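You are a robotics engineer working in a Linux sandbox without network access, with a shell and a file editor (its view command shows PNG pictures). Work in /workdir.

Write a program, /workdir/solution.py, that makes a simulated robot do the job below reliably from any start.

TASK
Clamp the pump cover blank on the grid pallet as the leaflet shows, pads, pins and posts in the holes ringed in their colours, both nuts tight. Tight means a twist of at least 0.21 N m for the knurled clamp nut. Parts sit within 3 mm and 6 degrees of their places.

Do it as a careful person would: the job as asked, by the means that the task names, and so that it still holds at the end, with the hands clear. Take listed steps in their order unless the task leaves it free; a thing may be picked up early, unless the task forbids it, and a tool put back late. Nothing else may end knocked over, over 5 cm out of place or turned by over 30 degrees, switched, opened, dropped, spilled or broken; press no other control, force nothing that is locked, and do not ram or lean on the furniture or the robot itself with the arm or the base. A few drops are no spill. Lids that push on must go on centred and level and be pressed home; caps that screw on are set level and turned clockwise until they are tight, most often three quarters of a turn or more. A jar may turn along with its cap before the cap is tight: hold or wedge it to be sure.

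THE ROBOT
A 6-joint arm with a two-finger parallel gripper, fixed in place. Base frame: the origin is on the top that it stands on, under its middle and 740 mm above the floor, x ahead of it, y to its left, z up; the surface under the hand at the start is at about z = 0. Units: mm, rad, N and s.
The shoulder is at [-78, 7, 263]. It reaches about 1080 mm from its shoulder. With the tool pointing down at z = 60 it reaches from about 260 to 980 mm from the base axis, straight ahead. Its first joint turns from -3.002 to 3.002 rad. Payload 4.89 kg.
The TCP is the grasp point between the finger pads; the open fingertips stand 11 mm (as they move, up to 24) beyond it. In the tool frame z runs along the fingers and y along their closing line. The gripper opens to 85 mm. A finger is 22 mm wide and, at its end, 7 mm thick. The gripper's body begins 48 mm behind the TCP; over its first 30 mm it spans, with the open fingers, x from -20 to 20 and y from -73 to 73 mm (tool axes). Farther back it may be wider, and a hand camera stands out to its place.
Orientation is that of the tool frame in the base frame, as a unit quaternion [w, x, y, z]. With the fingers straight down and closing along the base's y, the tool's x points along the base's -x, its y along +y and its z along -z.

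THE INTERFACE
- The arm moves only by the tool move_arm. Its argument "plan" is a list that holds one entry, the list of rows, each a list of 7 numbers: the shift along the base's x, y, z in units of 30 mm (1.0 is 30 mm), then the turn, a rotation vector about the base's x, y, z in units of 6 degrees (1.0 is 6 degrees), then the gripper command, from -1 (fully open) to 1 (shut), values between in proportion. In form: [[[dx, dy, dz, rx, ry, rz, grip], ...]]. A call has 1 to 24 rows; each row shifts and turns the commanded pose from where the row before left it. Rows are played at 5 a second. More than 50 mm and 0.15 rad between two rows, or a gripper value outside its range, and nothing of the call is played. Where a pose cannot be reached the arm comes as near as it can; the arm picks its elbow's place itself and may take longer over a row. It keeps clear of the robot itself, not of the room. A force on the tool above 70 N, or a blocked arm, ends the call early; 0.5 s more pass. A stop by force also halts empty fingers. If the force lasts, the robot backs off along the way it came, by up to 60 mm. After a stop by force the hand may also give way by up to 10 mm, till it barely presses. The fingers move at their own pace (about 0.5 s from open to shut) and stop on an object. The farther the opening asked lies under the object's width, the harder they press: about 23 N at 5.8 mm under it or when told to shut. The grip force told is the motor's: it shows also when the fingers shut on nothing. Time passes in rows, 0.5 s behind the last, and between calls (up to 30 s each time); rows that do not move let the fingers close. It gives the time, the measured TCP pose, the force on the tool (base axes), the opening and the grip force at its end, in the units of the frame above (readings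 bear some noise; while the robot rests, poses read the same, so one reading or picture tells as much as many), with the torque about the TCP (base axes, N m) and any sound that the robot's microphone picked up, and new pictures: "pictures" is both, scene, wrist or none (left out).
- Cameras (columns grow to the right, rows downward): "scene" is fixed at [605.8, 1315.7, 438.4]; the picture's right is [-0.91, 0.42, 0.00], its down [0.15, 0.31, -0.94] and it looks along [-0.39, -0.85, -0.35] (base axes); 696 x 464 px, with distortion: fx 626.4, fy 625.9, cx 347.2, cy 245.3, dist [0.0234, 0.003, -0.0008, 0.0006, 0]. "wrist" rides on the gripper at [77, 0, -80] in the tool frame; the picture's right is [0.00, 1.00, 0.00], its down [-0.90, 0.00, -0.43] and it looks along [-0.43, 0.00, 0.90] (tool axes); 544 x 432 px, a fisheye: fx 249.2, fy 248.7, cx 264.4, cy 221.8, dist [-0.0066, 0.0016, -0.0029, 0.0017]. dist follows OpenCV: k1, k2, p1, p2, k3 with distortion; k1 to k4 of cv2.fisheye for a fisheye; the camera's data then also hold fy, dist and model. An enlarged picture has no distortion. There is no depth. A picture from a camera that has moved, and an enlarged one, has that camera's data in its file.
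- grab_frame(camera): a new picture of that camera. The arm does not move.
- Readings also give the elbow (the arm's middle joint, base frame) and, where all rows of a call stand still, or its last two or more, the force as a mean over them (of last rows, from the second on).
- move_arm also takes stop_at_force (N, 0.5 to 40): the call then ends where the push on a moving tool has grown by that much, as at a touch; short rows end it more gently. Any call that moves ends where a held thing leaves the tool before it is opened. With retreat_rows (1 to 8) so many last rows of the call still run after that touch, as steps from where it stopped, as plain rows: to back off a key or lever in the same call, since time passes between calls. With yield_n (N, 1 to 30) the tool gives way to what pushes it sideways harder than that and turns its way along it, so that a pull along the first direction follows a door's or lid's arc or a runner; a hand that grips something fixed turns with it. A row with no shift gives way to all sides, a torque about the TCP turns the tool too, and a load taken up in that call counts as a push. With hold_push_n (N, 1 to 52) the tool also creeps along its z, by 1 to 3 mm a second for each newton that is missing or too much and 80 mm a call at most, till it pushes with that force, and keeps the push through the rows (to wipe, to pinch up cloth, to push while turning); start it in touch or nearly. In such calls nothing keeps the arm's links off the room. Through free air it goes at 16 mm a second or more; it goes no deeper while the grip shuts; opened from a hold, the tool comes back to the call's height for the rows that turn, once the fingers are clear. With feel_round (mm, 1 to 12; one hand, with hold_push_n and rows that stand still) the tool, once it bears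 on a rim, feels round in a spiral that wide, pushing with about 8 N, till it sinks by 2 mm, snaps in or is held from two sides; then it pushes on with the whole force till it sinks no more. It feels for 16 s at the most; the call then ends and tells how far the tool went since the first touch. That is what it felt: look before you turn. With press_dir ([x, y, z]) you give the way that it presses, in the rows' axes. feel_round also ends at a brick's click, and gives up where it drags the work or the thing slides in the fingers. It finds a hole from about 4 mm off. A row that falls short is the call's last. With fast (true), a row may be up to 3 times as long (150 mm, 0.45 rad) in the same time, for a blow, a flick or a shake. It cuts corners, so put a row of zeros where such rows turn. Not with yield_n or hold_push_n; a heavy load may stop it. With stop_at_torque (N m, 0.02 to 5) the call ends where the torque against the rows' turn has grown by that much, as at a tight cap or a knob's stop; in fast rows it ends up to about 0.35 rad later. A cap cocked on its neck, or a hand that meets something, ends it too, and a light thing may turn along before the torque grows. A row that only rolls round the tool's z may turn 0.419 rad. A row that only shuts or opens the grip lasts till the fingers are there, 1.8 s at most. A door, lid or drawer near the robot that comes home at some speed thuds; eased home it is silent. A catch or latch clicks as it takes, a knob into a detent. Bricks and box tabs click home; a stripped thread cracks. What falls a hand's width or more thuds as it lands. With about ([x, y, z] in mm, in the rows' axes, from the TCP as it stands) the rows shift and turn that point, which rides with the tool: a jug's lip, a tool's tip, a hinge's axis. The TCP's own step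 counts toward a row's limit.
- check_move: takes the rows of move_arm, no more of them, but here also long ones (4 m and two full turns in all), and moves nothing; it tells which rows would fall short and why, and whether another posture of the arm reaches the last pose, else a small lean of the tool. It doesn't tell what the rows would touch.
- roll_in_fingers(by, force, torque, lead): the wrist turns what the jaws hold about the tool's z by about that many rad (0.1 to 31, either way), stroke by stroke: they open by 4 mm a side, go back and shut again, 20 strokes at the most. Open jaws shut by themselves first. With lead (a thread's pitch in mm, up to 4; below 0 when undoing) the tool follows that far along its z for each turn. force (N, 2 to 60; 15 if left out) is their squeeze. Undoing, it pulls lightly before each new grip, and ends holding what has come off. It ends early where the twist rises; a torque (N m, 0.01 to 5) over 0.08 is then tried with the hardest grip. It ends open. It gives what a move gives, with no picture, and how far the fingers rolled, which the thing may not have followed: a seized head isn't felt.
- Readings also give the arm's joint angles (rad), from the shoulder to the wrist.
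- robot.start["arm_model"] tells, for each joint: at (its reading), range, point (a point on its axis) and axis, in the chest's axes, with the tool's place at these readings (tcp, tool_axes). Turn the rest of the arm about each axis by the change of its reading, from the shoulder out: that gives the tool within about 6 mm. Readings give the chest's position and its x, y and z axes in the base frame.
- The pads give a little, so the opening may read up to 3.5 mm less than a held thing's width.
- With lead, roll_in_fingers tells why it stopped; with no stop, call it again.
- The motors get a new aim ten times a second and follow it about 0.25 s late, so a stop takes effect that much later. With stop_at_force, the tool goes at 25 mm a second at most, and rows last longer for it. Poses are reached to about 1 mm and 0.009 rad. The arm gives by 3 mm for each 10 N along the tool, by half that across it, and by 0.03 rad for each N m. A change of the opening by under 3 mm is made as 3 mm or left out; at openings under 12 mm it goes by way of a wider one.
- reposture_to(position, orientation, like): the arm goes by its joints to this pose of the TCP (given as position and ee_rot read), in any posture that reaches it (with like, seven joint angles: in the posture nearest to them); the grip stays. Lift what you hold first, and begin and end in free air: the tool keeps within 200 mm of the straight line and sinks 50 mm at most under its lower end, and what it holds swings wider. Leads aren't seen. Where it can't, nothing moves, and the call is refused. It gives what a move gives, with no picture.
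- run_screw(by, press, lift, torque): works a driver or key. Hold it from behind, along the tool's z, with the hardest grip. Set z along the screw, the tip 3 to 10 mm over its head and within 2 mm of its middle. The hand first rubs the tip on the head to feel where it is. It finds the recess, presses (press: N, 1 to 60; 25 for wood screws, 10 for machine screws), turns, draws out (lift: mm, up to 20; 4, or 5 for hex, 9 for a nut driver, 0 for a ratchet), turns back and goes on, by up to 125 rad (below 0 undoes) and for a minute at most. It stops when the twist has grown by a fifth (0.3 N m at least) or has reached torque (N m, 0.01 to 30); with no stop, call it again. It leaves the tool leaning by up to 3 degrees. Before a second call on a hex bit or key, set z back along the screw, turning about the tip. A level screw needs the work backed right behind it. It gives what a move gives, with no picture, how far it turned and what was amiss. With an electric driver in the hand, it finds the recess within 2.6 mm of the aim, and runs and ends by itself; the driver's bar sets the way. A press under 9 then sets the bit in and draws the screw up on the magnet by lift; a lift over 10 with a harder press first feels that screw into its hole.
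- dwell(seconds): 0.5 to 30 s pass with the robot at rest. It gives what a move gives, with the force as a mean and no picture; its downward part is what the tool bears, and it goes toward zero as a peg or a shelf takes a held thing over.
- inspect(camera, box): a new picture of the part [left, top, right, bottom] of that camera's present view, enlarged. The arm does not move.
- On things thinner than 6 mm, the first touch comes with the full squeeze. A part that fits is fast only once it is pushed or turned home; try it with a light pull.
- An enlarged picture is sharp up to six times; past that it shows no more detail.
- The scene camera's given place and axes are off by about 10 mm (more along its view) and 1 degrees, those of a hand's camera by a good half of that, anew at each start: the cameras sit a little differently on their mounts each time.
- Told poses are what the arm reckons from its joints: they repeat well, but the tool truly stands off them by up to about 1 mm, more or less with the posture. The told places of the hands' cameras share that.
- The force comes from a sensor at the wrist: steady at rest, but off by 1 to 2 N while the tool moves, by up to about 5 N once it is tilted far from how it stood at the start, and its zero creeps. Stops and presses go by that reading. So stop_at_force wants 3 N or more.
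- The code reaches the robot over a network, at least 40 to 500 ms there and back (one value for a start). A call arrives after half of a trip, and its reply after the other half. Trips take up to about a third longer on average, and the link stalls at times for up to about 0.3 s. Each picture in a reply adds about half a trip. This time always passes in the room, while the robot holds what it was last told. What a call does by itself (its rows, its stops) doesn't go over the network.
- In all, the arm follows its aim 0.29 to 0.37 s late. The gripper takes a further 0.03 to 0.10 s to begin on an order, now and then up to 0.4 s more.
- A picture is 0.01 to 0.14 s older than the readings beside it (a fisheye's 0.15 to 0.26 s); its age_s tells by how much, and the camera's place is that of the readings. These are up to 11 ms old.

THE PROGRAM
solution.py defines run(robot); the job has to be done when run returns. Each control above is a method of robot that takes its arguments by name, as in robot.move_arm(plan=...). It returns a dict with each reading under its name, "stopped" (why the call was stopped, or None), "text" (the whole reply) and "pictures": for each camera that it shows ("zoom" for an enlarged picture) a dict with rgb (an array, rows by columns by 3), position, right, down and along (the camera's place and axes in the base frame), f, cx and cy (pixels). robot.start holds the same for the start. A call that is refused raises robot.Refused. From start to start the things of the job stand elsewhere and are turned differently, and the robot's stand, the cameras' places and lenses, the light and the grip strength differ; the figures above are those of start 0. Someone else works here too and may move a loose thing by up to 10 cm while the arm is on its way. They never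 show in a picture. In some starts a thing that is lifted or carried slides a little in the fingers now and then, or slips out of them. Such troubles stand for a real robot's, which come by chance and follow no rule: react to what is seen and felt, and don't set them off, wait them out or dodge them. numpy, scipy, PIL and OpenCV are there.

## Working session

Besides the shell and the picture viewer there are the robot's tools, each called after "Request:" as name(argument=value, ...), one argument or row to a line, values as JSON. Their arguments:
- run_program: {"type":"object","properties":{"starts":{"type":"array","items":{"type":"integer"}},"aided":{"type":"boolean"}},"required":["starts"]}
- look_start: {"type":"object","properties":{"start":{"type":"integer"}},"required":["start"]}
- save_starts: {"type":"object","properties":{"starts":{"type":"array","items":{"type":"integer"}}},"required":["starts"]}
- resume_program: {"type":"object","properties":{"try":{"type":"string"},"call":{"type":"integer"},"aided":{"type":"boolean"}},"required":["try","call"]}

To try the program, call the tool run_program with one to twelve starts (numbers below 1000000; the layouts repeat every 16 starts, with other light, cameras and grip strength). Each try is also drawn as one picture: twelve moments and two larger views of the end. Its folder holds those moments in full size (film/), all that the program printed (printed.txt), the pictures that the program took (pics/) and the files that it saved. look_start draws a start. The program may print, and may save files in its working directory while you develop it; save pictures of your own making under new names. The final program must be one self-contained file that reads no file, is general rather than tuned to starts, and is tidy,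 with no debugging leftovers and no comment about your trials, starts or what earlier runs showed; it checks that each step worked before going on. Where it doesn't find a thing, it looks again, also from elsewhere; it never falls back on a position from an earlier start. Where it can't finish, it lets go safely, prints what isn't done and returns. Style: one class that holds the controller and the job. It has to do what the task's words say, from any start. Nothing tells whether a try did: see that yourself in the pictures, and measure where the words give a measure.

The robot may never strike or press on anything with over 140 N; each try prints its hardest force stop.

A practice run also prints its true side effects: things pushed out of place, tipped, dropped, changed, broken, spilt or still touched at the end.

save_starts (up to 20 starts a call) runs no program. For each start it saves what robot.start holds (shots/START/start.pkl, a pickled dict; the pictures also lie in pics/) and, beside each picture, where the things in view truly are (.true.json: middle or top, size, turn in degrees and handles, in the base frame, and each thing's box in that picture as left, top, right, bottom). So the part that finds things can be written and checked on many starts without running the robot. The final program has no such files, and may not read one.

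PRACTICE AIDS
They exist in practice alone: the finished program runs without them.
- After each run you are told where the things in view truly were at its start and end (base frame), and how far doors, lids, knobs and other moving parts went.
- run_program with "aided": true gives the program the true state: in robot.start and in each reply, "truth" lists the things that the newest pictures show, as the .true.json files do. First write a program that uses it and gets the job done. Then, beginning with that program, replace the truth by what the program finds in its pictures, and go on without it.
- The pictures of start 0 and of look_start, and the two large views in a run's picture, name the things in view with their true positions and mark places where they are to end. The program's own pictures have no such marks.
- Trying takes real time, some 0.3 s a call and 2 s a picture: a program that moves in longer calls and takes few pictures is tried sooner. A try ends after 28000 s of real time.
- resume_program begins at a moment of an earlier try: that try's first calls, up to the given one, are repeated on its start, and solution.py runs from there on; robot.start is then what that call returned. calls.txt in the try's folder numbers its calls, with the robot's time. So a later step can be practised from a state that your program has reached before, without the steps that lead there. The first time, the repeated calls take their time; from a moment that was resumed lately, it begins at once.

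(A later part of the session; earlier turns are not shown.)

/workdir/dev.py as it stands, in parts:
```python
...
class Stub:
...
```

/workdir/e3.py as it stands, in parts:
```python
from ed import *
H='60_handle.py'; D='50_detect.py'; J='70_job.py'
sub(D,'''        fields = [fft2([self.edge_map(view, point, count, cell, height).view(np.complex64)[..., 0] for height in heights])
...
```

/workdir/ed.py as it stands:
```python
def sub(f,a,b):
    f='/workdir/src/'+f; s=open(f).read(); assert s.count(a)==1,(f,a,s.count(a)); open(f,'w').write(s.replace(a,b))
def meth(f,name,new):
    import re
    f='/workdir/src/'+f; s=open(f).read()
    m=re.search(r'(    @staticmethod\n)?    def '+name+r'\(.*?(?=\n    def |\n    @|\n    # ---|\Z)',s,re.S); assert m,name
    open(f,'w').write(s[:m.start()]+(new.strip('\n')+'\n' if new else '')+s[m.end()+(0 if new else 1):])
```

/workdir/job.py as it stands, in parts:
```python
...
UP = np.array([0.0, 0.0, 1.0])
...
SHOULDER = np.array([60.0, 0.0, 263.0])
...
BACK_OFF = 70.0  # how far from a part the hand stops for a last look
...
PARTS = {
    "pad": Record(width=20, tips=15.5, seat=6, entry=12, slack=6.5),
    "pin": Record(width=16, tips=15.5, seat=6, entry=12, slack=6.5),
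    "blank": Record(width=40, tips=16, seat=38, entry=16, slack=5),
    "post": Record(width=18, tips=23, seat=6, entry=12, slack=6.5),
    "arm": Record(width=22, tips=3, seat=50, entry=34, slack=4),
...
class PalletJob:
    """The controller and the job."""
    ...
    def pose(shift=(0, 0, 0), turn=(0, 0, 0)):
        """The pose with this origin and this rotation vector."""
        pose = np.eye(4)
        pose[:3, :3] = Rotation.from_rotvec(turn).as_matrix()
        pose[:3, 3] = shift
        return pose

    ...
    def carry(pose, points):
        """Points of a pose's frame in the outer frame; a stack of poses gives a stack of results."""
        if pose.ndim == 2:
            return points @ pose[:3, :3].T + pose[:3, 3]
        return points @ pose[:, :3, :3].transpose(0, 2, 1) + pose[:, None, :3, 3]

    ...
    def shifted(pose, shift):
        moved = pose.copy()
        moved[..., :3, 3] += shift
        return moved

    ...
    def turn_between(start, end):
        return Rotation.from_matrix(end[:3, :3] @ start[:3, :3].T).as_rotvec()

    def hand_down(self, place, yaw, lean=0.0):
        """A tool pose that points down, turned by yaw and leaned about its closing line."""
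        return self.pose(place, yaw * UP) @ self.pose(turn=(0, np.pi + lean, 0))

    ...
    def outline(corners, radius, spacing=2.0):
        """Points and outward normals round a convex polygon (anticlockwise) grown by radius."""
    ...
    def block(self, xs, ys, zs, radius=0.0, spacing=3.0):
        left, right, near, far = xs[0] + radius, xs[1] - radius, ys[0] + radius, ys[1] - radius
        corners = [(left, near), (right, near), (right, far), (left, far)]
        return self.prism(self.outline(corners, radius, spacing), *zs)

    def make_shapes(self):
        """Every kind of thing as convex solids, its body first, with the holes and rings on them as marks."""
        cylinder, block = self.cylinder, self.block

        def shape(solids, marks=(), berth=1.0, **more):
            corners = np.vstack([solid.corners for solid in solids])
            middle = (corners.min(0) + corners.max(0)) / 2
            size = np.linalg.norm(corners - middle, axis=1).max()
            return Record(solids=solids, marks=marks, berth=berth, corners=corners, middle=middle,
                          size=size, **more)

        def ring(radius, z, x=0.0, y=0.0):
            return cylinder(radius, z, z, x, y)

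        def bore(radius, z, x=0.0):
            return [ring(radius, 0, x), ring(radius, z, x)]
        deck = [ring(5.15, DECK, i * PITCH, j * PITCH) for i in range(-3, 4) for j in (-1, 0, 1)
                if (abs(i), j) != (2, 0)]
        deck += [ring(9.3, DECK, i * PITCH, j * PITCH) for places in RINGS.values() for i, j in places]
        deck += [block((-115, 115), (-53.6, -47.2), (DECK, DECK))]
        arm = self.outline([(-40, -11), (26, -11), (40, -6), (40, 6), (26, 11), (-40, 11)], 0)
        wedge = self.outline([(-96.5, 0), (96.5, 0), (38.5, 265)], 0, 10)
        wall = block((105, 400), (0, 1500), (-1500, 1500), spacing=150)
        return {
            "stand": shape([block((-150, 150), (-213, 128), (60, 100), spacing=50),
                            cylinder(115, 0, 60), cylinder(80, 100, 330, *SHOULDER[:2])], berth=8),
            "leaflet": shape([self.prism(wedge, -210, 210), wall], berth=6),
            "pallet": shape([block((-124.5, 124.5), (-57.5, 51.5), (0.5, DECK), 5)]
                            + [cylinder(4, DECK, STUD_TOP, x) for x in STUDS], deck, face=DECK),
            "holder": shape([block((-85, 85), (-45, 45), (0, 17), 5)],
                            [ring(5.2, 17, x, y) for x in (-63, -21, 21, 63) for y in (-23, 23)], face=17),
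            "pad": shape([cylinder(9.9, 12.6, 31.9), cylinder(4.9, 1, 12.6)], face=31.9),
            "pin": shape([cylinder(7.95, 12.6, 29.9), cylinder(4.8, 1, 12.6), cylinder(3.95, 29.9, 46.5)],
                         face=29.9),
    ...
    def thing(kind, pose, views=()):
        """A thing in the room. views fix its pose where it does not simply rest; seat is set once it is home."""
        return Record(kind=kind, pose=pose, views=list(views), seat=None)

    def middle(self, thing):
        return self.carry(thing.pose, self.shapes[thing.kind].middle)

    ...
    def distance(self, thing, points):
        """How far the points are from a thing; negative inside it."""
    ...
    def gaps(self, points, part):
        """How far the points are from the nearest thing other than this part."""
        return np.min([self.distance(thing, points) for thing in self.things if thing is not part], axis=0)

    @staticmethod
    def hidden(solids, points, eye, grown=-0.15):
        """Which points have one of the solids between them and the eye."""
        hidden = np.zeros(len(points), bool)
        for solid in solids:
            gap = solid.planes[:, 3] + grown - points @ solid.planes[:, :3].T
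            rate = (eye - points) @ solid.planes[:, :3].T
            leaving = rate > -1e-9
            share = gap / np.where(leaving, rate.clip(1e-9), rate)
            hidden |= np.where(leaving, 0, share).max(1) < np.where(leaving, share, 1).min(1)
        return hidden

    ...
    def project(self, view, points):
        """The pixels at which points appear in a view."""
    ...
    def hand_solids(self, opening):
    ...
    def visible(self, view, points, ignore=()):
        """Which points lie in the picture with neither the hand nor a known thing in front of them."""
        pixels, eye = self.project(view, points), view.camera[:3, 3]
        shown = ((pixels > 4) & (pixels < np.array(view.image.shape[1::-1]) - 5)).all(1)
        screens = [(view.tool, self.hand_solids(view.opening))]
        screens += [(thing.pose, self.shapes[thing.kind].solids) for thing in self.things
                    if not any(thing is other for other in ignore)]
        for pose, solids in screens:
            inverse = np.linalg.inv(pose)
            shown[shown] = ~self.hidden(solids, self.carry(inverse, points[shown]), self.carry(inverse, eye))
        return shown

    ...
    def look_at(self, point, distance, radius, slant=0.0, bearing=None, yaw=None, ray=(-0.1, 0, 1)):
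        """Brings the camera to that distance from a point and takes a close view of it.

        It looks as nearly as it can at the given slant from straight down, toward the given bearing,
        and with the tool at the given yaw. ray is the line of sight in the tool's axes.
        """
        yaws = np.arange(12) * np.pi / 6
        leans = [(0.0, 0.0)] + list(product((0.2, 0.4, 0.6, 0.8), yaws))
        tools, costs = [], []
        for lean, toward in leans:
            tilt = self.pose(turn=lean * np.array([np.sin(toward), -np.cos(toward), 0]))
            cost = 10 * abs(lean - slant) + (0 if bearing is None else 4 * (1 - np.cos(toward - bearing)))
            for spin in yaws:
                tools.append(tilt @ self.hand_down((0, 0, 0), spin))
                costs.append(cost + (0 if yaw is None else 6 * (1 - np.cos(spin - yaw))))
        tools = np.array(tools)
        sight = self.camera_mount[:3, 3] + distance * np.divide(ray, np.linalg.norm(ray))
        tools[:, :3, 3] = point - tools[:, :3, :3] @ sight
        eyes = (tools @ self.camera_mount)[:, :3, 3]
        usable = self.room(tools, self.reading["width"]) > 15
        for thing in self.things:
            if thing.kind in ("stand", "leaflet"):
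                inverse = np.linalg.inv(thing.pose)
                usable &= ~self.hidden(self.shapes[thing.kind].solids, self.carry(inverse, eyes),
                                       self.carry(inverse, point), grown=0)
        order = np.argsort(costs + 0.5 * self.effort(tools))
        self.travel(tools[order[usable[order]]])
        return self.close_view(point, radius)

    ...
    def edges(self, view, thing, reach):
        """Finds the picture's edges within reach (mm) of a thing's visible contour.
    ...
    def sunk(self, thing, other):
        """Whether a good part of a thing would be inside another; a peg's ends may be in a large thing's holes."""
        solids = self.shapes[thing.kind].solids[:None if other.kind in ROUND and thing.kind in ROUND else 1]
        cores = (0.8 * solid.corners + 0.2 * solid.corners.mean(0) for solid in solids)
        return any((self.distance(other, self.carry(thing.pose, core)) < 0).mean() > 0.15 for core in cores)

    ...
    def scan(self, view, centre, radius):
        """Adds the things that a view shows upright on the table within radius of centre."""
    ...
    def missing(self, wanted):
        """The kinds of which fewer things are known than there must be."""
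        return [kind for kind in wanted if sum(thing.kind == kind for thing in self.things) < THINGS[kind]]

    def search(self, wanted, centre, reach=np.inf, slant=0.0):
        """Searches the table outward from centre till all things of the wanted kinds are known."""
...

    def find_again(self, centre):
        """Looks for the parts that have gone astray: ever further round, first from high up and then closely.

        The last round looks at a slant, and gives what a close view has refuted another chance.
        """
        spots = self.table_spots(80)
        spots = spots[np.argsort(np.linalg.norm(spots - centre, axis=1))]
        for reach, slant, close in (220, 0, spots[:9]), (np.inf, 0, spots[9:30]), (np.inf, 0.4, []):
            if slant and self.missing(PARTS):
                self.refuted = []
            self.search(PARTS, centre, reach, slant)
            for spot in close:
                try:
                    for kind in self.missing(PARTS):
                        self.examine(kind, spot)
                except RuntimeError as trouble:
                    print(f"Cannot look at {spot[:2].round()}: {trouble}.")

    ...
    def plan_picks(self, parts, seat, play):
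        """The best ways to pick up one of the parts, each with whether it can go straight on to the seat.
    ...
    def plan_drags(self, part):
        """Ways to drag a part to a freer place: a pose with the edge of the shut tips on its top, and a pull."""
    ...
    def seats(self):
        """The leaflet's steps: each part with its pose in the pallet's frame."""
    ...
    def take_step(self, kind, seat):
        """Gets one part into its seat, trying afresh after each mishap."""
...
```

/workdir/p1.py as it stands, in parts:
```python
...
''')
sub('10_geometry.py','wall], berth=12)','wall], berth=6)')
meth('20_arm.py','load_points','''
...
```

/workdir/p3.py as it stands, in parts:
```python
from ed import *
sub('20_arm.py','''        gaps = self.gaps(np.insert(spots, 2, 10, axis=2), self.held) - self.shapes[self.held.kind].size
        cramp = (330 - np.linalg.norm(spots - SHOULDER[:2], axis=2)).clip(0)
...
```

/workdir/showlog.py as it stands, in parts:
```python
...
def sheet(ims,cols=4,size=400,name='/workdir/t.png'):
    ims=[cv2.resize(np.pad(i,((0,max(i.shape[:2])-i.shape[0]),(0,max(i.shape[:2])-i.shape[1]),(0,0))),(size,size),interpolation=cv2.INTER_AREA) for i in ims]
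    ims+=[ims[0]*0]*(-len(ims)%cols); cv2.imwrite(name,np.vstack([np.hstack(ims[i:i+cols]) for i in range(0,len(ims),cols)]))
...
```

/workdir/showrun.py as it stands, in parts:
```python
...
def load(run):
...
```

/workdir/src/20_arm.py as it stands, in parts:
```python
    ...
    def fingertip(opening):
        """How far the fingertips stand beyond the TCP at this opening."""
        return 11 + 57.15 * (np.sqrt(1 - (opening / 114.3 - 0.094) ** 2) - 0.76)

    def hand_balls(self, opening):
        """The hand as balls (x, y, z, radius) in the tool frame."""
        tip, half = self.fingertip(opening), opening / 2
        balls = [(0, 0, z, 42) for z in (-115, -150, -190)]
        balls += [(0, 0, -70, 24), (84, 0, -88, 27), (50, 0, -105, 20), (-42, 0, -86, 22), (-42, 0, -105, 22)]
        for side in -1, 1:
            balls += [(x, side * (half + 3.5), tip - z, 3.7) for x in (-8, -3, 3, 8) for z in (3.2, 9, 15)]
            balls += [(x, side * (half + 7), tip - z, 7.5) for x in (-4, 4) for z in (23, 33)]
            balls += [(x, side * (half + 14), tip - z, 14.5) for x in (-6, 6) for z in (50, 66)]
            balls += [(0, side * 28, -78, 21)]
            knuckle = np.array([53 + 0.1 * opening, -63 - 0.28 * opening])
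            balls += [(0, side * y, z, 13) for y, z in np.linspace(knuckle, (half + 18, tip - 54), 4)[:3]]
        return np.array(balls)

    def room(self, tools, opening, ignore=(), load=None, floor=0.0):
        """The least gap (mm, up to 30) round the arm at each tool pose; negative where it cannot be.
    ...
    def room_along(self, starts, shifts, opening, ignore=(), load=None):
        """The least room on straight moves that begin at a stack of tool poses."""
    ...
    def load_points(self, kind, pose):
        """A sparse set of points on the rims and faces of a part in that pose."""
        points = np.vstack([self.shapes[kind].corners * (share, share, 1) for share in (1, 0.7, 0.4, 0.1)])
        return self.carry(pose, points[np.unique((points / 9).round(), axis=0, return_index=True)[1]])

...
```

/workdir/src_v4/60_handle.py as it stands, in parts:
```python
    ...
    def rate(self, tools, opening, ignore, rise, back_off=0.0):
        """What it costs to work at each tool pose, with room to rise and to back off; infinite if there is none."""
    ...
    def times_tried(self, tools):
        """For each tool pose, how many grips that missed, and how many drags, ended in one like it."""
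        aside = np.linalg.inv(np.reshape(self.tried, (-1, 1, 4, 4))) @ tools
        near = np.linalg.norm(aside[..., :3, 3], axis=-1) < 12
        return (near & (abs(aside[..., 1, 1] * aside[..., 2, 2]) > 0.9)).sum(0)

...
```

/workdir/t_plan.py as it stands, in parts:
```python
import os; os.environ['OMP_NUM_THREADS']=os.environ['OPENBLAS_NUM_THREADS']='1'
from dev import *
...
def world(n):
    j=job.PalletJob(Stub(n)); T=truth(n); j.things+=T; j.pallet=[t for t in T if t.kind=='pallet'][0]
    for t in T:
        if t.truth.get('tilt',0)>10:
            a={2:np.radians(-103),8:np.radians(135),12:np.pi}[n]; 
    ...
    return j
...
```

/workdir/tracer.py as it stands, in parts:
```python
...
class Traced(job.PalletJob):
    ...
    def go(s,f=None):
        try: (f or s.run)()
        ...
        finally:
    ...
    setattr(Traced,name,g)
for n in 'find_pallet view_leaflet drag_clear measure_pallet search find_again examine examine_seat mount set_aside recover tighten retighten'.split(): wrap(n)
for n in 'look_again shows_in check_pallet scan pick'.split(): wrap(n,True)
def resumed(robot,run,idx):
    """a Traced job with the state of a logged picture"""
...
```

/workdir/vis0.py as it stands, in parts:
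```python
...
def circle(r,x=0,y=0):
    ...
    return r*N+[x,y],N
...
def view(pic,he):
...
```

View /workdir/t.png

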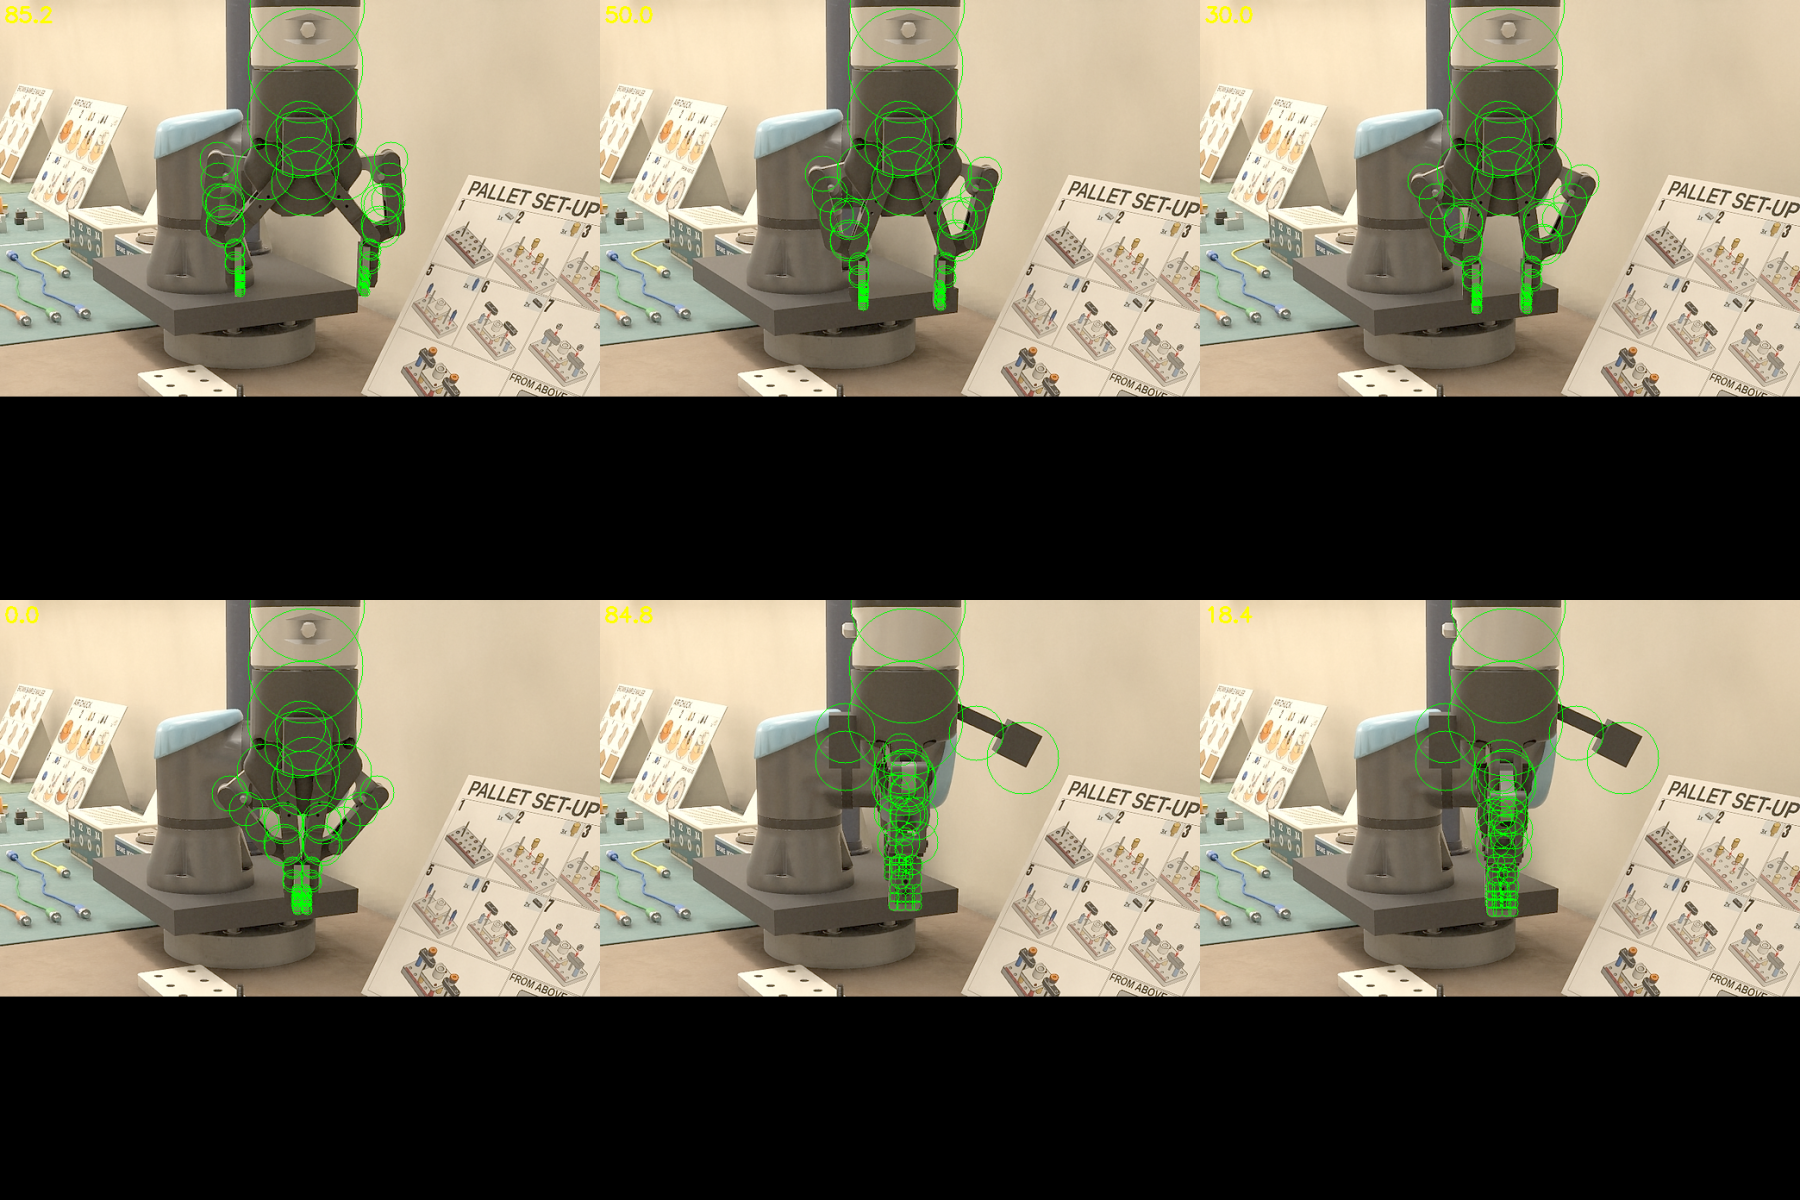

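```bash
cd /workdir; python3 - <<'E'
from ed import *
sub('20_arm.py',"""        balls += [(0, 0, -70, 24), (84, 0, -88, 27), (50, 0, -105, 20), (-42, 0, -86, 22), (-42, 0, -105, 22)]
""","""        balls += [(0, 0, -70, 24), (-42, 0, -86, 22), (-42, 0, -105, 22)]
        balls += [(84, 0, -88, 27), (86, 0, -104, 23), (55, 0, -115, 19)]
""")
E
./build.sh
python3 - <<'E'
from t_plan import *
tot=0; n=0; deep=0
for L in range(16):
    j=world(L); o=''
    for t in j.things:
        if t.kind in job.PARTS:
            c=j.middle(t)[:2]; a=np.random.rand(4000)*2*np.pi; r=np.random.uniform(50,100,4000)
            p=c+np.c_[r*np.cos(a),r*np.sin(a)]
            d=np.minimum(150-abs(p[:,0]),np.minimum(p[:,1]+213,128-p[:,1]))
            ok=np.linalg.norm(p,axis=1)>115+j.shapes[t.kind].size*0.8
            f=((d>-5)&ok).sum()/ok.sum(); g=((d>25)&ok).sum()/ok.sum(); n+=1; tot+=f; deep+=g
            if f>0.01: o+=f' {t.kind}{c.round()} {f:.2f}/{g:.2f}'
    print(L,o)
print(tot/n,deep/n)
E
grep -h -A0 'did not get\|no longer where\|lies otherwise' runs/02[3-9]*/printed.txt runs/03*/printed.txt | sort | uniq -c
```

```text
1691 job.py
0 
1  blank[ 197. -204.] 0.18/0.04 arm[  74. -269.] 0.24/0.05
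2  arm[ 166. -122.] 0.36/0.20 nut[ 195. -271.] 0.04/0.00
3  blank[ 235. -236.] 0.02/0.00 arm[ 108. -244.] 0.30/0.13
4  blank[197. 128.] 0.08/0.00 arm[ 174. -140.] 0.35/0.17
5 
6  blank[ 234. -136.] 0.06/0.00 arm[  93. -290.] 0.09/0.00
7  blank[ 210. -141.] 0.18/0.03 arm[  76. -262.] 0.30/0.09
8  arm[ 196. -173.] 0.24/0.06
9  arm[ 171. -240.] 0.16/0.03
10  arm[168. -70.] 0.22/0.10
11  blank[ 232. -124.] 0.06/0.00 arm[  81. -263.] 0.28/0.08 nut[ 133. -269.] 0.16/0.02
12  blank[ 195. -220.] 0.15/0.02 arm[  75. -239.] 0.39/0.20
13  blank[ 196. -178.] 0.25/0.06 arm[  83. -263.] 0.28/0.08 arm[ -52. -277.] 0.17/0.02
14  blank[ 219. -192.] 0.11/0.00 arm[   7. -280.] 0.15/0.01
15  blank[194. 115.] 0.07/0.00
0.02193194317040818 0.006233672315207344
     25 --
      1 Setback with the arm: the arm is no longer where it was.
      1 Setback with the arm: the arm lies otherwise than it seemed.
      3 Setback with the arm: the fingers did not get the arm.
      1 Setback with the blank: the blank is no longer where it was.
      1 Setback with the nut: the fingers did not get the nut.
      3 Setback with the nut: the nut lies otherwise than it seemed.
      2 Setback with the pad: the fingers did not get the pad.
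      2 Setback with the pad: the pad is no longer where it was.
      1 Setback with the pad: the pad lies otherwise than it seemed.
     13 Setback with the pin: the fingers did not get the pin.
      1 Setback with the pin: the pin is no longer where it was.
      1 Setback with the post: the post is no longer where it was.
      3 Setback with the washer: the fingers did not get the washer.
      1 Setback with the washer: the washer lies otherwise than it seemed.
```

```bash
cd /workdir; timeout 570 python3 t_plan.py
```

```text
0: t18
1: blank[ 197. -204.] 11 op 52 c1.7 n19; arm[  74. -269.] 20 aside op 58 c9.3 n27; nut[347. -25.] 6 aside op 42 c3.8 n36; t14
2: blank[270. -90.] 20 op 52 c3.2 n24; post[ 763. -248.] 90 aside op 30 c11.7 n16; arm[ 166. -122.] 46 end op 85 c12.7 n2; t13
3: arm[ 108. -244.] 6 op 34 c2.6 n17; t10
4: blank[197. 128.] 29 op 52 c4.7 n21; arm[326. -23.] 20 op 34 c3.1 n36; arm[ 174. -140.] 46 aside op 58 c12.3 n8; nut[ 289. -169.] 6 aside op 42 c3.8 n36; t10
5: pin[  58. -480.] 6 op 28 c0.9 n21; post[ 301. -136.] 6 op 30 c0.9 n36; post[  36. -524.] 11 op 30 c1.6 n24; t11
6: pad[ 723. -363.] 6 op 32 c1.0 n21; blank[ 234. -136.] 20 op 52 c3.1 n24; arm[  93. -290.] 11 aside op 44 c6.3 n41; t11
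7: blank[ 210. -141.] 20 op 52 c3.1 n24; arm[  76. -262.] 20 op 34 c3.4 n26; t11
8: pad[577. 320.] 54 op 32 c8.9 n15; blank[247. -44.] 20 op 52 c3.2 n21; arm[ 196. -173.] 20 aside op 34 c5.7 n89; nut[279. 178.] 6 aside op 42 c3.8 n36; t12
9: blank[ 251. -115.] 20 op 52 c3.1 n24; post[403. 293.] 6 op 30 c1.0 n24; arm[ 171. -240.] 11 aside op 34 c5.5 n111; t13
10: blank[279. -96.] 11 op 52 c1.6 n20; arm[168. -70.] 46 end op 85 c12.6 n2; t10
11: blank[ 232. -124.] 20 op 52 c3.0 n24; arm[  81. -263.] 20 aside op 44 c7.0 n39; nut[ 133. -269.] 6 aside op 42 c4.5 n30; t10
12: blank[ 195. -220.] 11 op 52 c1.8 n21; post[ 573. -228.] 54 op 30 c7.3 n13; arm[  75. -239.] 54 aside op 58 c14.8 n2; t10
13: blank[ 196. -178.] 20 op 52 c3.1 n22; arm[ -52. -277.] 46 aside op 44 c11.8 n14; arm[  83. -263.] 46 aside op 58 c12.5 n5; t15
14: blank[ 219. -192.] 11 op 52 c1.7 n21; arm[   7. -280.] 29 op 34 c5.1 n36; t9
15: blank[194. 115.] 29 op 52 c4.6 n19; arm[282. -32.] 20 op 34 c3.4 n16; nut[ 264. -196.] 6 aside op 42 c3.8 n36; t9
```

```bash
cd /workdir; cat > t_under.py <<'E'
from t_plan import *
def one(a):
    L,seed=a; rng=np.random.default_rng(seed); j=world(L); t0=time.time()
    parts=[t for t in j.things if t.kind in job.PARTS]
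    for _ in range(20000):
        t=parts[rng.integers(len(parts))]; c=j.middle(t)[:2]; a=rng.random()*2*np.pi; r=rng.uniform(50,100); s=np.array([r*np.cos(a),r*np.sin(a),0]); p=c+s[:2]
        d=min(150-abs(p[0]),p[1]+213,128-p[1])
        if d>-5 and j.gaps(j.load_points(t.kind,j.shifted(t.pose,s)),t).min()>2: break
    else: return ''
    t.pose=j.shifted(t.pose,s)
    for kind,seat in j.seats():
        if kind==t.kind: break
        x=[x for x in parts if x.kind==kind and x.seat is None][0]; x.pose=j.pallet.pose@seat; x.seat=seat
    plans=j.plan_picks([t],seat,12) or j.plan_picks([t],seat,5)
    o=f'{L},{seed} {t.kind} {p.round()} yaw {np.degrees(np.arctan2(t.pose[1,0],t.pose[0,0])):.0f} depth {d:.0f} picks {len(plans)}'
    if plans: o+=f' lean {np.degrees(np.arccos(min(1,-plans[0].tool[2,2]))):.0f} w{plans[0].width}'
    else:
        w=j.plan_drags(t); o+=f' drags {len(w)}'
        if w: o+=f' pull {w[0][1].round()}'
    return o+f' t{time.time()-t0:.0f}'
if __name__=='__main__':
    with mp.Pool(2) as p: print('\n'.join(p.map(one,[(L,L*10+s) for L in (1,2,3,4,7,8,9,10,11,12,13,14) for s in range(3)])))
E
timeout 570 python3 t_under.py
```

```text
1,10 arm [  98. -181.] yaw -178 depth 32 picks 0 drags 0 t2
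1,11 arm [  65. -216.] yaw -178 depth -3 picks 0 drags 24 pull [ -0. -45.   0.] t3
1,12 arm [  62. -209.] yaw -178 depth 4 picks 0 drags 24 pull [ -0. -45.   0.] t2
2,20 arm [  98. -136.] yaw 95 depth 52 picks 0 drags 0 t2
2,21 arm [151. -33.] yaw 95 depth -1 picks 1 lean 54 w80 t1
2,22 arm [130. -47.] yaw 95 depth 20 picks 0 drags 0 t1
3,30 arm [  87. -177.] yaw 126 depth 36 picks 0 drags 0 t1
3,31 arm [ 101. -177.] yaw 126 depth 36 picks 0 drags 0 t2
3,32 arm [  96. -193.] yaw 126 depth 20 picks 2 lean 46 w22 t1
4,40 arm [ 109. -145.] yaw 53 depth 41 picks 0 drags 0 t1
4,41 arm [ 102. -106.] yaw 53 depth 48 picks 0 drags 0 t1
4,42 arm [ 123. -129.] yaw 53 depth 27 picks 0 drags 0 t1
7,70 arm [  89. -214.] yaw 115 depth -1 picks 16 lean 37 w22 t1
7,71 arm [  29. -216.] yaw 115 depth -3 picks 7 lean 37 w22 t1
7,72 arm [  72. -198.] yaw 115 depth 15 picks 3 lean 46 w22 t1
8,80 arm [ 130. -217.] yaw 166 depth -4 picks 25 lean 29 w22 t2
8,81 arm [ 144. -206.] yaw 166 depth 6 picks 17 lean 20 w22 t1
8,82 arm [ 135. -156.] yaw 166 depth 15 picks 8 lean 46 w22 t1
9,90 arm [ 137. -155.] yaw 135 depth 13 picks 1 lean 54 w22 t1
9,91 arm [ 100. -197.] yaw 135 depth 16 picks 1 lean 54 w22 t1
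9,92 arm [  91. -191.] yaw 135 depth 22 picks 0 drags 0 t2
10,100 arm [ 145. -125.] yaw 82 depth 5 picks 0 drags 24 pull [45.  0.  0.] t3
10,101 arm [ 129. -125.] yaw 82 depth 21 picks 0 drags 0 t1
10,102 arm [142.  -5.] yaw 82 depth 8 picks 0 drags 24 pull [45.  0.  0.] t2
11,110 arm [ 108. -204.] yaw 93 depth 9 picks 8 lean 29 w22 t1
11,111 arm [  80. -207.] yaw 93 depth 6 picks 7 lean 37 w22 t1
11,112 arm [   2. -207.] yaw 93 depth 6 picks 0 drags 22 pull [ -0. -45.   0.] t1
12,120 blank [ 150. -170.] yaw -169 depth 0 picks 0 drags 24 pull [45.  0.  0.] t4
12,121 arm [  -5. -195.] yaw -13 depth 18 picks 0 drags 0 t1
12,122 arm [  84. -167.] yaw -13 depth 46 picks 0 drags 0 t1
13,130 blank [ 146. -154.] yaw -147 depth 4 picks 0 drags 24 pull [45.  0.  0.] t3
13,131 arm [  47. -204.] yaw 56 depth 9 picks 0 drags 22 pull [ -0. -45.   0.] t1
13,132 arm [  49. -200.] yaw 56 depth 13 picks 0 drags 0 t1
14,140 arm [  59. -209.] yaw -43 depth 4 picks 1 lean 54 w22 t1
14,141 arm [  39. -210.] yaw -43 depth 3 picks 1 lean 54 w22 t1
14,142 blank [ 124. -217.] yaw 178 depth -4 picks 0 drags 24 pull [ -0. -45.   0.] t3
```

```bash
cd /workdir; cat > t_pl.py <<'E'
from showrun import *
ims=[]
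for r,idx in (('032_start43',(110,111,112,113,114,122)),):
    j,at,log=load(r)
    for i in idx:
        v=at(i); im=cv2.cvtColor(v.lens['rgb'],cv2.COLOR_RGB2BGR).copy()
        o=j.outline([(-150,-213),(150,-213),(150,128),(-150,128)],0,4)[0]
        for z,c in ((60,(0,255,0)),(100,(0,255,255))):
            for p in j.project(v,np.c_[o,np.full(len(o),z)]): cv2.circle(im,p.round().astype(int).tolist(),1,c,-1)
        ims.append(im)
print([t for t in v.truth if 'arm' in t['name']])
sheet(ims,cols=3,size=540)
E
python3 t_pl.py; grep -l . shots/*/start.pkl | wc -l
```

```text
[{'name': 'clamp arm', 'centre': [577.0, -176.0, 58.0], 'size': [80.0, 22.0, 16.0], 'yaw': 0.0, 'tilt': 0, 'foot_top_z': [50.0, 66.0]}, {'name': 'clamp arm', 'centre': [95.0, -173.0, 8.0], 'size': [80.0, 22.0, 16.0], 'yaw': -88.0, 'tilt': 0, 'foot_top_z': [0.0, 16.0]}]
36
```

View /workdir/t.png

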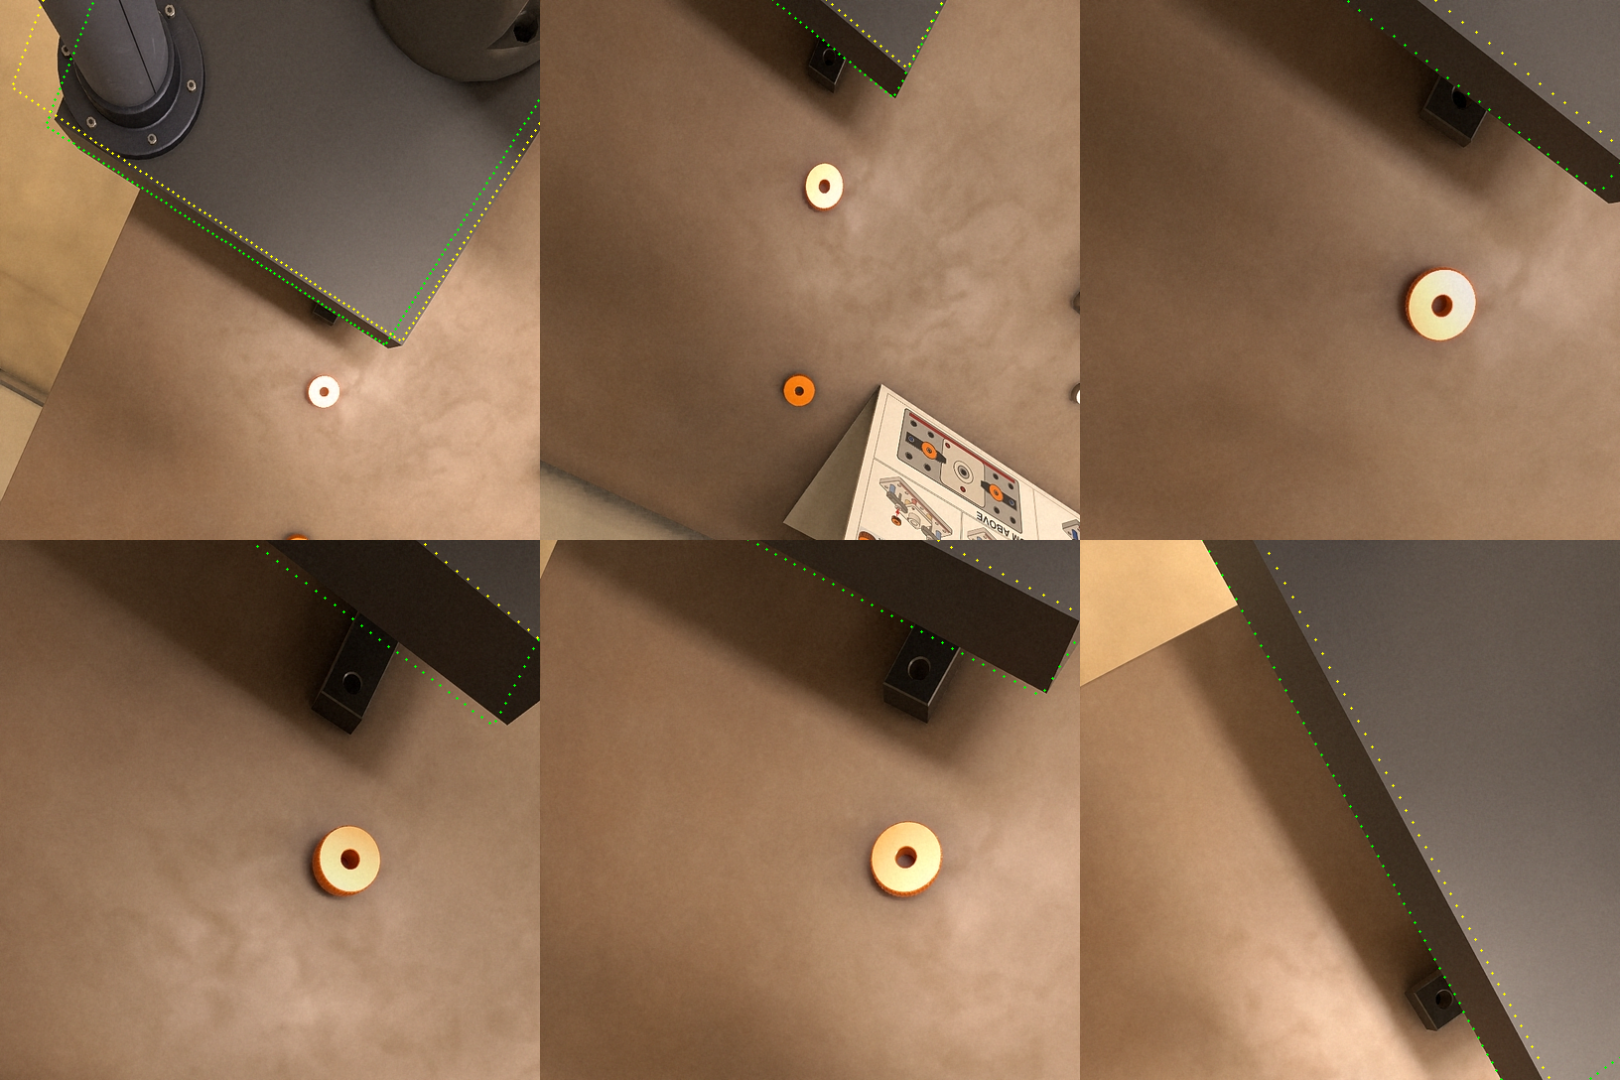

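```bash
cd /workdir; cat > t_pl2.py <<'E'
import os; os.environ['OMP_NUM_THREADS']='1'
from showrun import *
import glob
np.set_printoptions(precision=1,suppress=True,linewidth=200)
for d in sorted(glob.glob('runs/03[02]_*')):
    r=os.path.basename(d); j,at,log=load(r); vs=[]
    j.shapes['plate']=Record(solids=[j.block((-150,150),(-213,128),(60,100),spacing=5)],marks=(),middle=np.array([100.,-150,80]),berth=1)
    j.shapes['stand'].solids=j.shapes['stand'].solids[1:]
    for i in range(17,len(log)):
        t=log[i]['tool']
        if np.linalg.norm(t[:2,3])<520:
            v=at(i); p=j.thing('plate',np.eye(4)); e=j.edges(v,p,3)
            if e and len(e.points)>15: vs.append(v)
    j.things=j.things[:1]
    p=j.thing('plate',np.eye(4)); m=j.fit(p,vs,(10,10,10,0.01,0.01,0.03),reaches=(8,6,6,4,4,3,2,2,1))
    print(r,len(vs),'%.2f'%m,j.carry(p.pose,np.array([[150.,-213,60],[150,128,60]])).ravel(),np.degrees(j.turn_between(np.eye(4),p.pose)))
E
python3 t_pl2.py
```

```text
030_start1012 3 0.00 [ 149.9 -210.9   64.1  148.7  130.1   61.8] [-0.4  2.8  0.2]
030_start1015 2 0.72 [ 149.7 -216.3   65.   150.2  124.7   69.6] [ 0.8  0.  -0.1]
030_start1016 3 0.88 [ 148.9 -215.9   61.   149.2  125.1   61.5] [ 0.1  2.2 -0. ]
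030_start1017 1 0.83 [ 148.8 -216.7   50.5  148.6  124.3   51. ] [0.1 1.  0. ]
030_start1018 3 0.53 [ 150.  -218.8   66.4  154.5  122.1   72.7] [ 1.1  0.6 -0.7]
032_start32 1 0.00 [ 149.7 -213.9   60.3  150.3  127.1   60.3] [-0.  -0.  -0.1]
032_start33 8 0.41 [ 151.5 -213.6   61.9  151.4  126.7   83.9] [3.7 0.2 0. ]
032_start35 3 0.53 [ 150.5 -214.8   60.5  150.8  126.2   65.4] [ 0.8  0.9 -0. ]
032_start36 4 0.43 [ 148.8 -211.4   62.2  148.6  129.6   60.9] [-0.2  2.8  0. ]
032_start41 3 0.83 [ 150.5 -215.    64.4  150.6  126.    68.4] [ 0.7  1.6 -0. ]
032_start43 59 0.67 [ 151.4 -214.    62.   151.   126.6   79. ] [2.9 0.2 0.1]
032_start45 4 0.67 [ 149.4 -215.    62.3  148.7  125.9   68.8] [1.1 1.7 0.1]
032_start47 4 0.81 [ 148.8 -210.2   60.6  148.5  130.8   62.2] [0.3 2.6 0. ]
```

```bash
cd /workdir; python3 - <<'E'
from ed import *
meth('60_handle.py','plan_drags','''    def plan_drags(self, part):
        """Ways to drag a part to a freer place: a pose with the edge of the shut tips on its top, and a pull."""
        body = self.carry(part.pose, self.shapes[part.kind].solids[0].corners)
        top = np.r_[body[:, :2].mean(0), body[:, 2].max()]
        asides = np.vstack([share * (body - top) * (1, 1, 0) for share in (0, 0.4, 0.8)])
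        asides = asides[np.unique((asides / 6).round(), axis=0, return_index=True)[1]]
        asides = asides[(self.distance(part, top + asides) < 2) | ~asides.any(1)]
        points = self.load_points(part.kind, self.shifted(part.pose, 3 * UP))
        angles = np.arange(24) * np.pi / 12
        pulls = np.vstack([length * np.c_[np.cos(angles), np.sin(angles), 0 * angles] for length in (15, 30, 45)])
        passing = self.gaps(points + np.array([0.3, 0.6, 1])[:, None, None, None] * pulls[:, None], part).min((0, 2))
        pulls = pulls[passing > min(self.gaps(points, part).min(), 1) - 1.5]
        freedom = sum(self.gaps(top + height * UP + pulls, part) for height in (20, 60)) / 2
        pulls = pulls[np.argsort(0.05 * np.linalg.norm(pulls, axis=1) - freedom)]
        tools, costs = [], []
        for lean, (x, y) in product((0.4, 0.7, 1.0, 1.18), ((1, 0), (-1, 0), (0, 1), (0, -1))):
            edge = self.pose(turn=(lean * y, -lean * x, 0)) @ self.pose((-11 * x, -7 * y, -self.fingertip(0)))
            for aside, yaw in product(asides, angles):
                tools.append(self.hand_down(top + aside, yaw) @ edge)
                costs.append(abs(y) + 0.2 * np.linalg.norm(aside))
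        tools = np.array(tools)
        costs += np.where(self.room(self.shifted(tools, 5 * UP), 0) > 0, 0, np.inf)
        costs[costs < np.inf] += self.rate(tools[costs < np.inf], 0, [part], 5, BACK_OFF)
        tools = tools[np.argsort(costs)[:min(np.isfinite(costs).sum(), 80)]]
        ways = [(tool, pull) for pull in pulls[:12]
                for tool in tools[self.room_along(tools, pull, 0, [part]) > 0][:2]]
        return sorted(ways, key=lambda way: self.times_tried(self.shifted(*way)).sum())
''')
E
./build.sh; sed -i "s/o+=f' pull {w\[0\]\[1\].round()}'/o+=f' pull {w[0][1].round()} lean {np.degrees(np.arccos(-w[0][0][2,2])):.0f} x {w[0][0][:3,0].round(1)}'/" t_under.py; timeout 570 python3 t_under.py | grep 'picks 0'
```

```text
1697 job.py
1,10 arm [  98. -181.] yaw -178 depth 32 picks 0 drags 0 t4
1,11 arm [  65. -216.] yaw -178 depth -3 picks 0 drags 24 pull [ -0. -45.   0.] lean 57 x [-0.1  0.5  0.8] t6
1,12 arm [  62. -209.] yaw -178 depth 4 picks 0 drags 24 pull [ -0. -45.   0.] lean 68 x [-0.1  0.4  0.9] t5
2,20 arm [  98. -136.] yaw 95 depth 52 picks 0 drags 0 t3
2,22 arm [130. -47.] yaw 95 depth 20 picks 0 drags 24 pull [45.  0.  0.] lean 68 x [-0.4  0.   0.9] t5
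3,30 arm [  87. -177.] yaw 126 depth 36 picks 0 drags 24 pull [ -0. -45.   0.] lean 68 x [0.  0.4 0.9] t4
3,31 arm [ 101. -177.] yaw 126 depth 36 picks 0 drags 24 pull [ -0. -45.   0.] lean 68 x [0.  0.4 0.9] t4
4,40 arm [ 109. -145.] yaw 53 depth 41 picks 0 drags 0 t4
4,41 arm [ 102. -106.] yaw 53 depth 48 picks 0 drags 0 t3
4,42 arm [ 123. -129.] yaw 53 depth 27 picks 0 drags 24 pull [45.  0.  0.] lean 68 x [-0.4 -0.1  0.9] t5
9,92 arm [  91. -191.] yaw 135 depth 22 picks 0 drags 24 pull [ -0. -45.   0.] lean 57 x [0.  0.5 0.8] t6
10,100 arm [ 145. -125.] yaw 82 depth 5 picks 0 drags 24 pull [45.  0.  0.] lean 57 x [-0.5  0.   0.8] t8
10,101 arm [ 129. -125.] yaw 82 depth 21 picks 0 drags 24 pull [45.  0.  0.] lean 68 x [-0.4  0.   0.9] t4
10,102 arm [142.  -5.] yaw 82 depth 8 picks 0 drags 24 pull [45.  0.  0.] lean 57 x [-0.5  0.   0.8] t8
11,112 arm [   2. -207.] yaw 93 depth 6 picks 0 drags 24 pull [ -0. -45.   0.] lean 57 x [-0.3  0.5  0.8] t4
12,120 blank [ 150. -170.] yaw -169 depth 0 picks 0 drags 24 pull [45.  0.  0.] lean 23 x [-0.8  0.5  0.4] t17
12,121 arm [  -5. -195.] yaw -13 depth 18 picks 0 drags 0 t3
12,122 arm [  84. -167.] yaw -13 depth 46 picks 0 drags 0 t6
13,130 blank [ 146. -154.] yaw -147 depth 4 picks 0 drags 24 pull [45.  0.  0.] lean 23 x [-0.8  0.5  0.4] t19
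13,131 arm [  47. -204.] yaw 56 depth 9 picks 0 drags 24 pull [ -0. -45.   0.] lean 40 x [-0.4  0.7  0.6] t9
13,132 arm [  49. -200.] yaw 56 depth 13 picks 0 drags 24 pull [ -0. -45.   0.] lean 40 x [-0.4  0.7  0.6] t7
14,142 blank [ 124. -217.] yaw 178 depth -4 picks 0 drags 24 pull [ -0. -45.   0.] lean 23 x [-0.5  0.8  0.4] t10
```

```bash
cd /workdir; python3 - <<'E'
from ed import *
sub('30_camera.py',"""        screens = [(view.tool, self.hand_solids(view.opening))]
        screens += [(thing.pose, self.shapes[thing.kind].solids) for thing in self.things
                    if not any(thing is other for other in ignore)]
        for pose, solids in screens:
            inverse = np.linalg.inv(pose)
            shown[shown] = ~self.hidden(solids, self.carry(inverse, points[shown]), self.carry(inverse, eye))
""","""        screens = [(view.tool, self.hand_solids(view.opening), 0)]
        screens += [(thing.pose, self.shapes[thing.kind].solids, self.shapes[thing.kind].blur)
                    for thing in self.things if not any(thing is other for other in ignore)]
        for pose, solids, blur in screens:
            inverse = np.linalg.inv(pose)
            shown[shown] = ~self.hidden(solids, self.carry(inverse, points[shown]), self.carry(inverse, eye), blur)
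""")
sub('10_geometry.py','''    def hidden(solids, points, eye, grown=-0.15):
        """Which points have one of the solids between them and the eye."""''','''    def hidden(solids, points, eye, blur=0.0):
        """Which points have one of the solids, grown by blur, between them and the eye."""''')
sub('10_geometry.py',"gap = solid.planes[:, 3] + grown - points","gap = solid.planes[:, 3] + blur - 0.15 - points")
sub('30_camera.py',"""                usable &= ~self.hidden(self.shapes[thing.kind].solids, self.carry(inverse, eyes),
                                       self.carry(inverse, point), grown=0)
""","""                solids = self.shapes[thing.kind].solids
                usable &= ~self.hidden(solids, self.carry(inverse, eyes), self.carry(inverse, point))
""")
sub('30_camera.py',"product((0.2, 0.4, 0.6, 0.8), yaws)","product((0.2, 0.4, 0.6, 0.8, 1.1), yaws)")
sub('10_geometry.py','''        """Every kind of thing as convex solids, its body first, with the holes and rings on them as marks."""
        cylinder, block = self.cylinder, self.block

        def shape(solids, marks=(), berth=1.0, **more):''','''        """Every kind of thing as convex solids, its body first, with the holes and rings on them as marks.

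        berth is how far the arm keeps off a thing, and blur how far its outline may be off in a picture.
        """
        cylinder, block = self.cylinder, self.block

        def shape(solids, marks=(), berth=1.0, blur=0.0, **more):''')
sub('10_geometry.py',"""            return Record(solids=solids, marks=marks, berth=berth, corners=corners, middle=middle,
                          size=size, **more)""","""            return Record(solids=solids, marks=marks, berth=berth, blur=blur, corners=corners, middle=middle,
                          size=size, **more)""")
sub('10_geometry.py',"*SHOULDER[:2])], berth=8),","*SHOULDER[:2])], berth=8, blur=3.5),")
sub('10_geometry.py',"block((-150, 150), (-213, 128), (60, 100), spacing=50)","block((-150, 150), (-214, 127), (60, 100), spacing=90)")
sub('50_detect.py','''    def find_again(self, centre):''','''    def search_under_plate(self, centre, reach):
        """Looks at a slant under the rim of the robot's plate, where no view from above reaches."""
        plate = self.shapes["stand"].solids[0]
        away = np.linalg.norm(plate.points - centre[:2], axis=1)
        for i in np.argsort(away):
            spot, inward = np.r_[plate.points[i] - 25 * plate.normals[i], 8], -plate.normals[i]
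            if self.missing(PARTS) and away[i] < reach and spot[0] > -50:
                try:
                    self.scan(self.look_at(spot, 260, 110, 1.1, np.arctan2(inward[1], inward[0])), spot, 110)
                except RuntimeError as trouble:
                    print(f"Cannot look at {spot[:2].round()}: {trouble}.")

    def find_again(self, centre):''')
sub('50_detect.py',"""            self.search(PARTS, centre, reach, slant)
""","""            self.search(PARTS, centre, reach, slant)
            self.search_under_plate(centre, reach)
""")
sub('../tracer.py',"'find_pallet view_leaflet","'search_under_plate find_pallet view_leaflet") if 0 else None
E
sed -i "s/'find_pallet view_leaflet/'search_under_plate find_pallet view_leaflet/" tracer.py; ./build.sh; grep -n 'hidden(' job.py; python3 -c "
from dev import *
j=job.PalletJob(Stub(0)); print(j.shapes['stand'].solids[0].points)"
cat > solution.py <<'E'
import sys
sys.path.insert(0,'/workdir')
import tracer, numpy as np
def run(robot):
    t,steps=tracer.resumed(robot,'032_start43',109)
    t.go(lambda: [t.take_step(*s) for s in steps if s[0]=='arm' and not any(x.seat is s[1] for x in t.things)])
E
```

```text
1713 job.py
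236:    def hidden(solids, points, eye, blur=0.0):
267:        shown = ~self.hidden(shape.solids, points, eye)
604:            shown[shown] = ~self.hidden(solids, self.carry(inverse, points[shown]), self.carry(inverse, eye), blur)
645:                usable &= ~self.hidden(solids, self.carry(inverse, eyes), self.carry(inverse, point))
[[-100.    -214.   ]
 [   0.    -214.   ]
 [ 100.    -214.   ]
 [ 150.    -171.375]
 [ 150.     -86.125]
 [ 150.      -0.875]
 [ 150.      84.375]
 [ 100.     127.   ]
 [   0.     127.   ]
 [-100.     127.   ]
 [-150.      84.375]
 [-150.      -0.875]
 [-150.     -86.125]
 [-150.    -171.375]]
```

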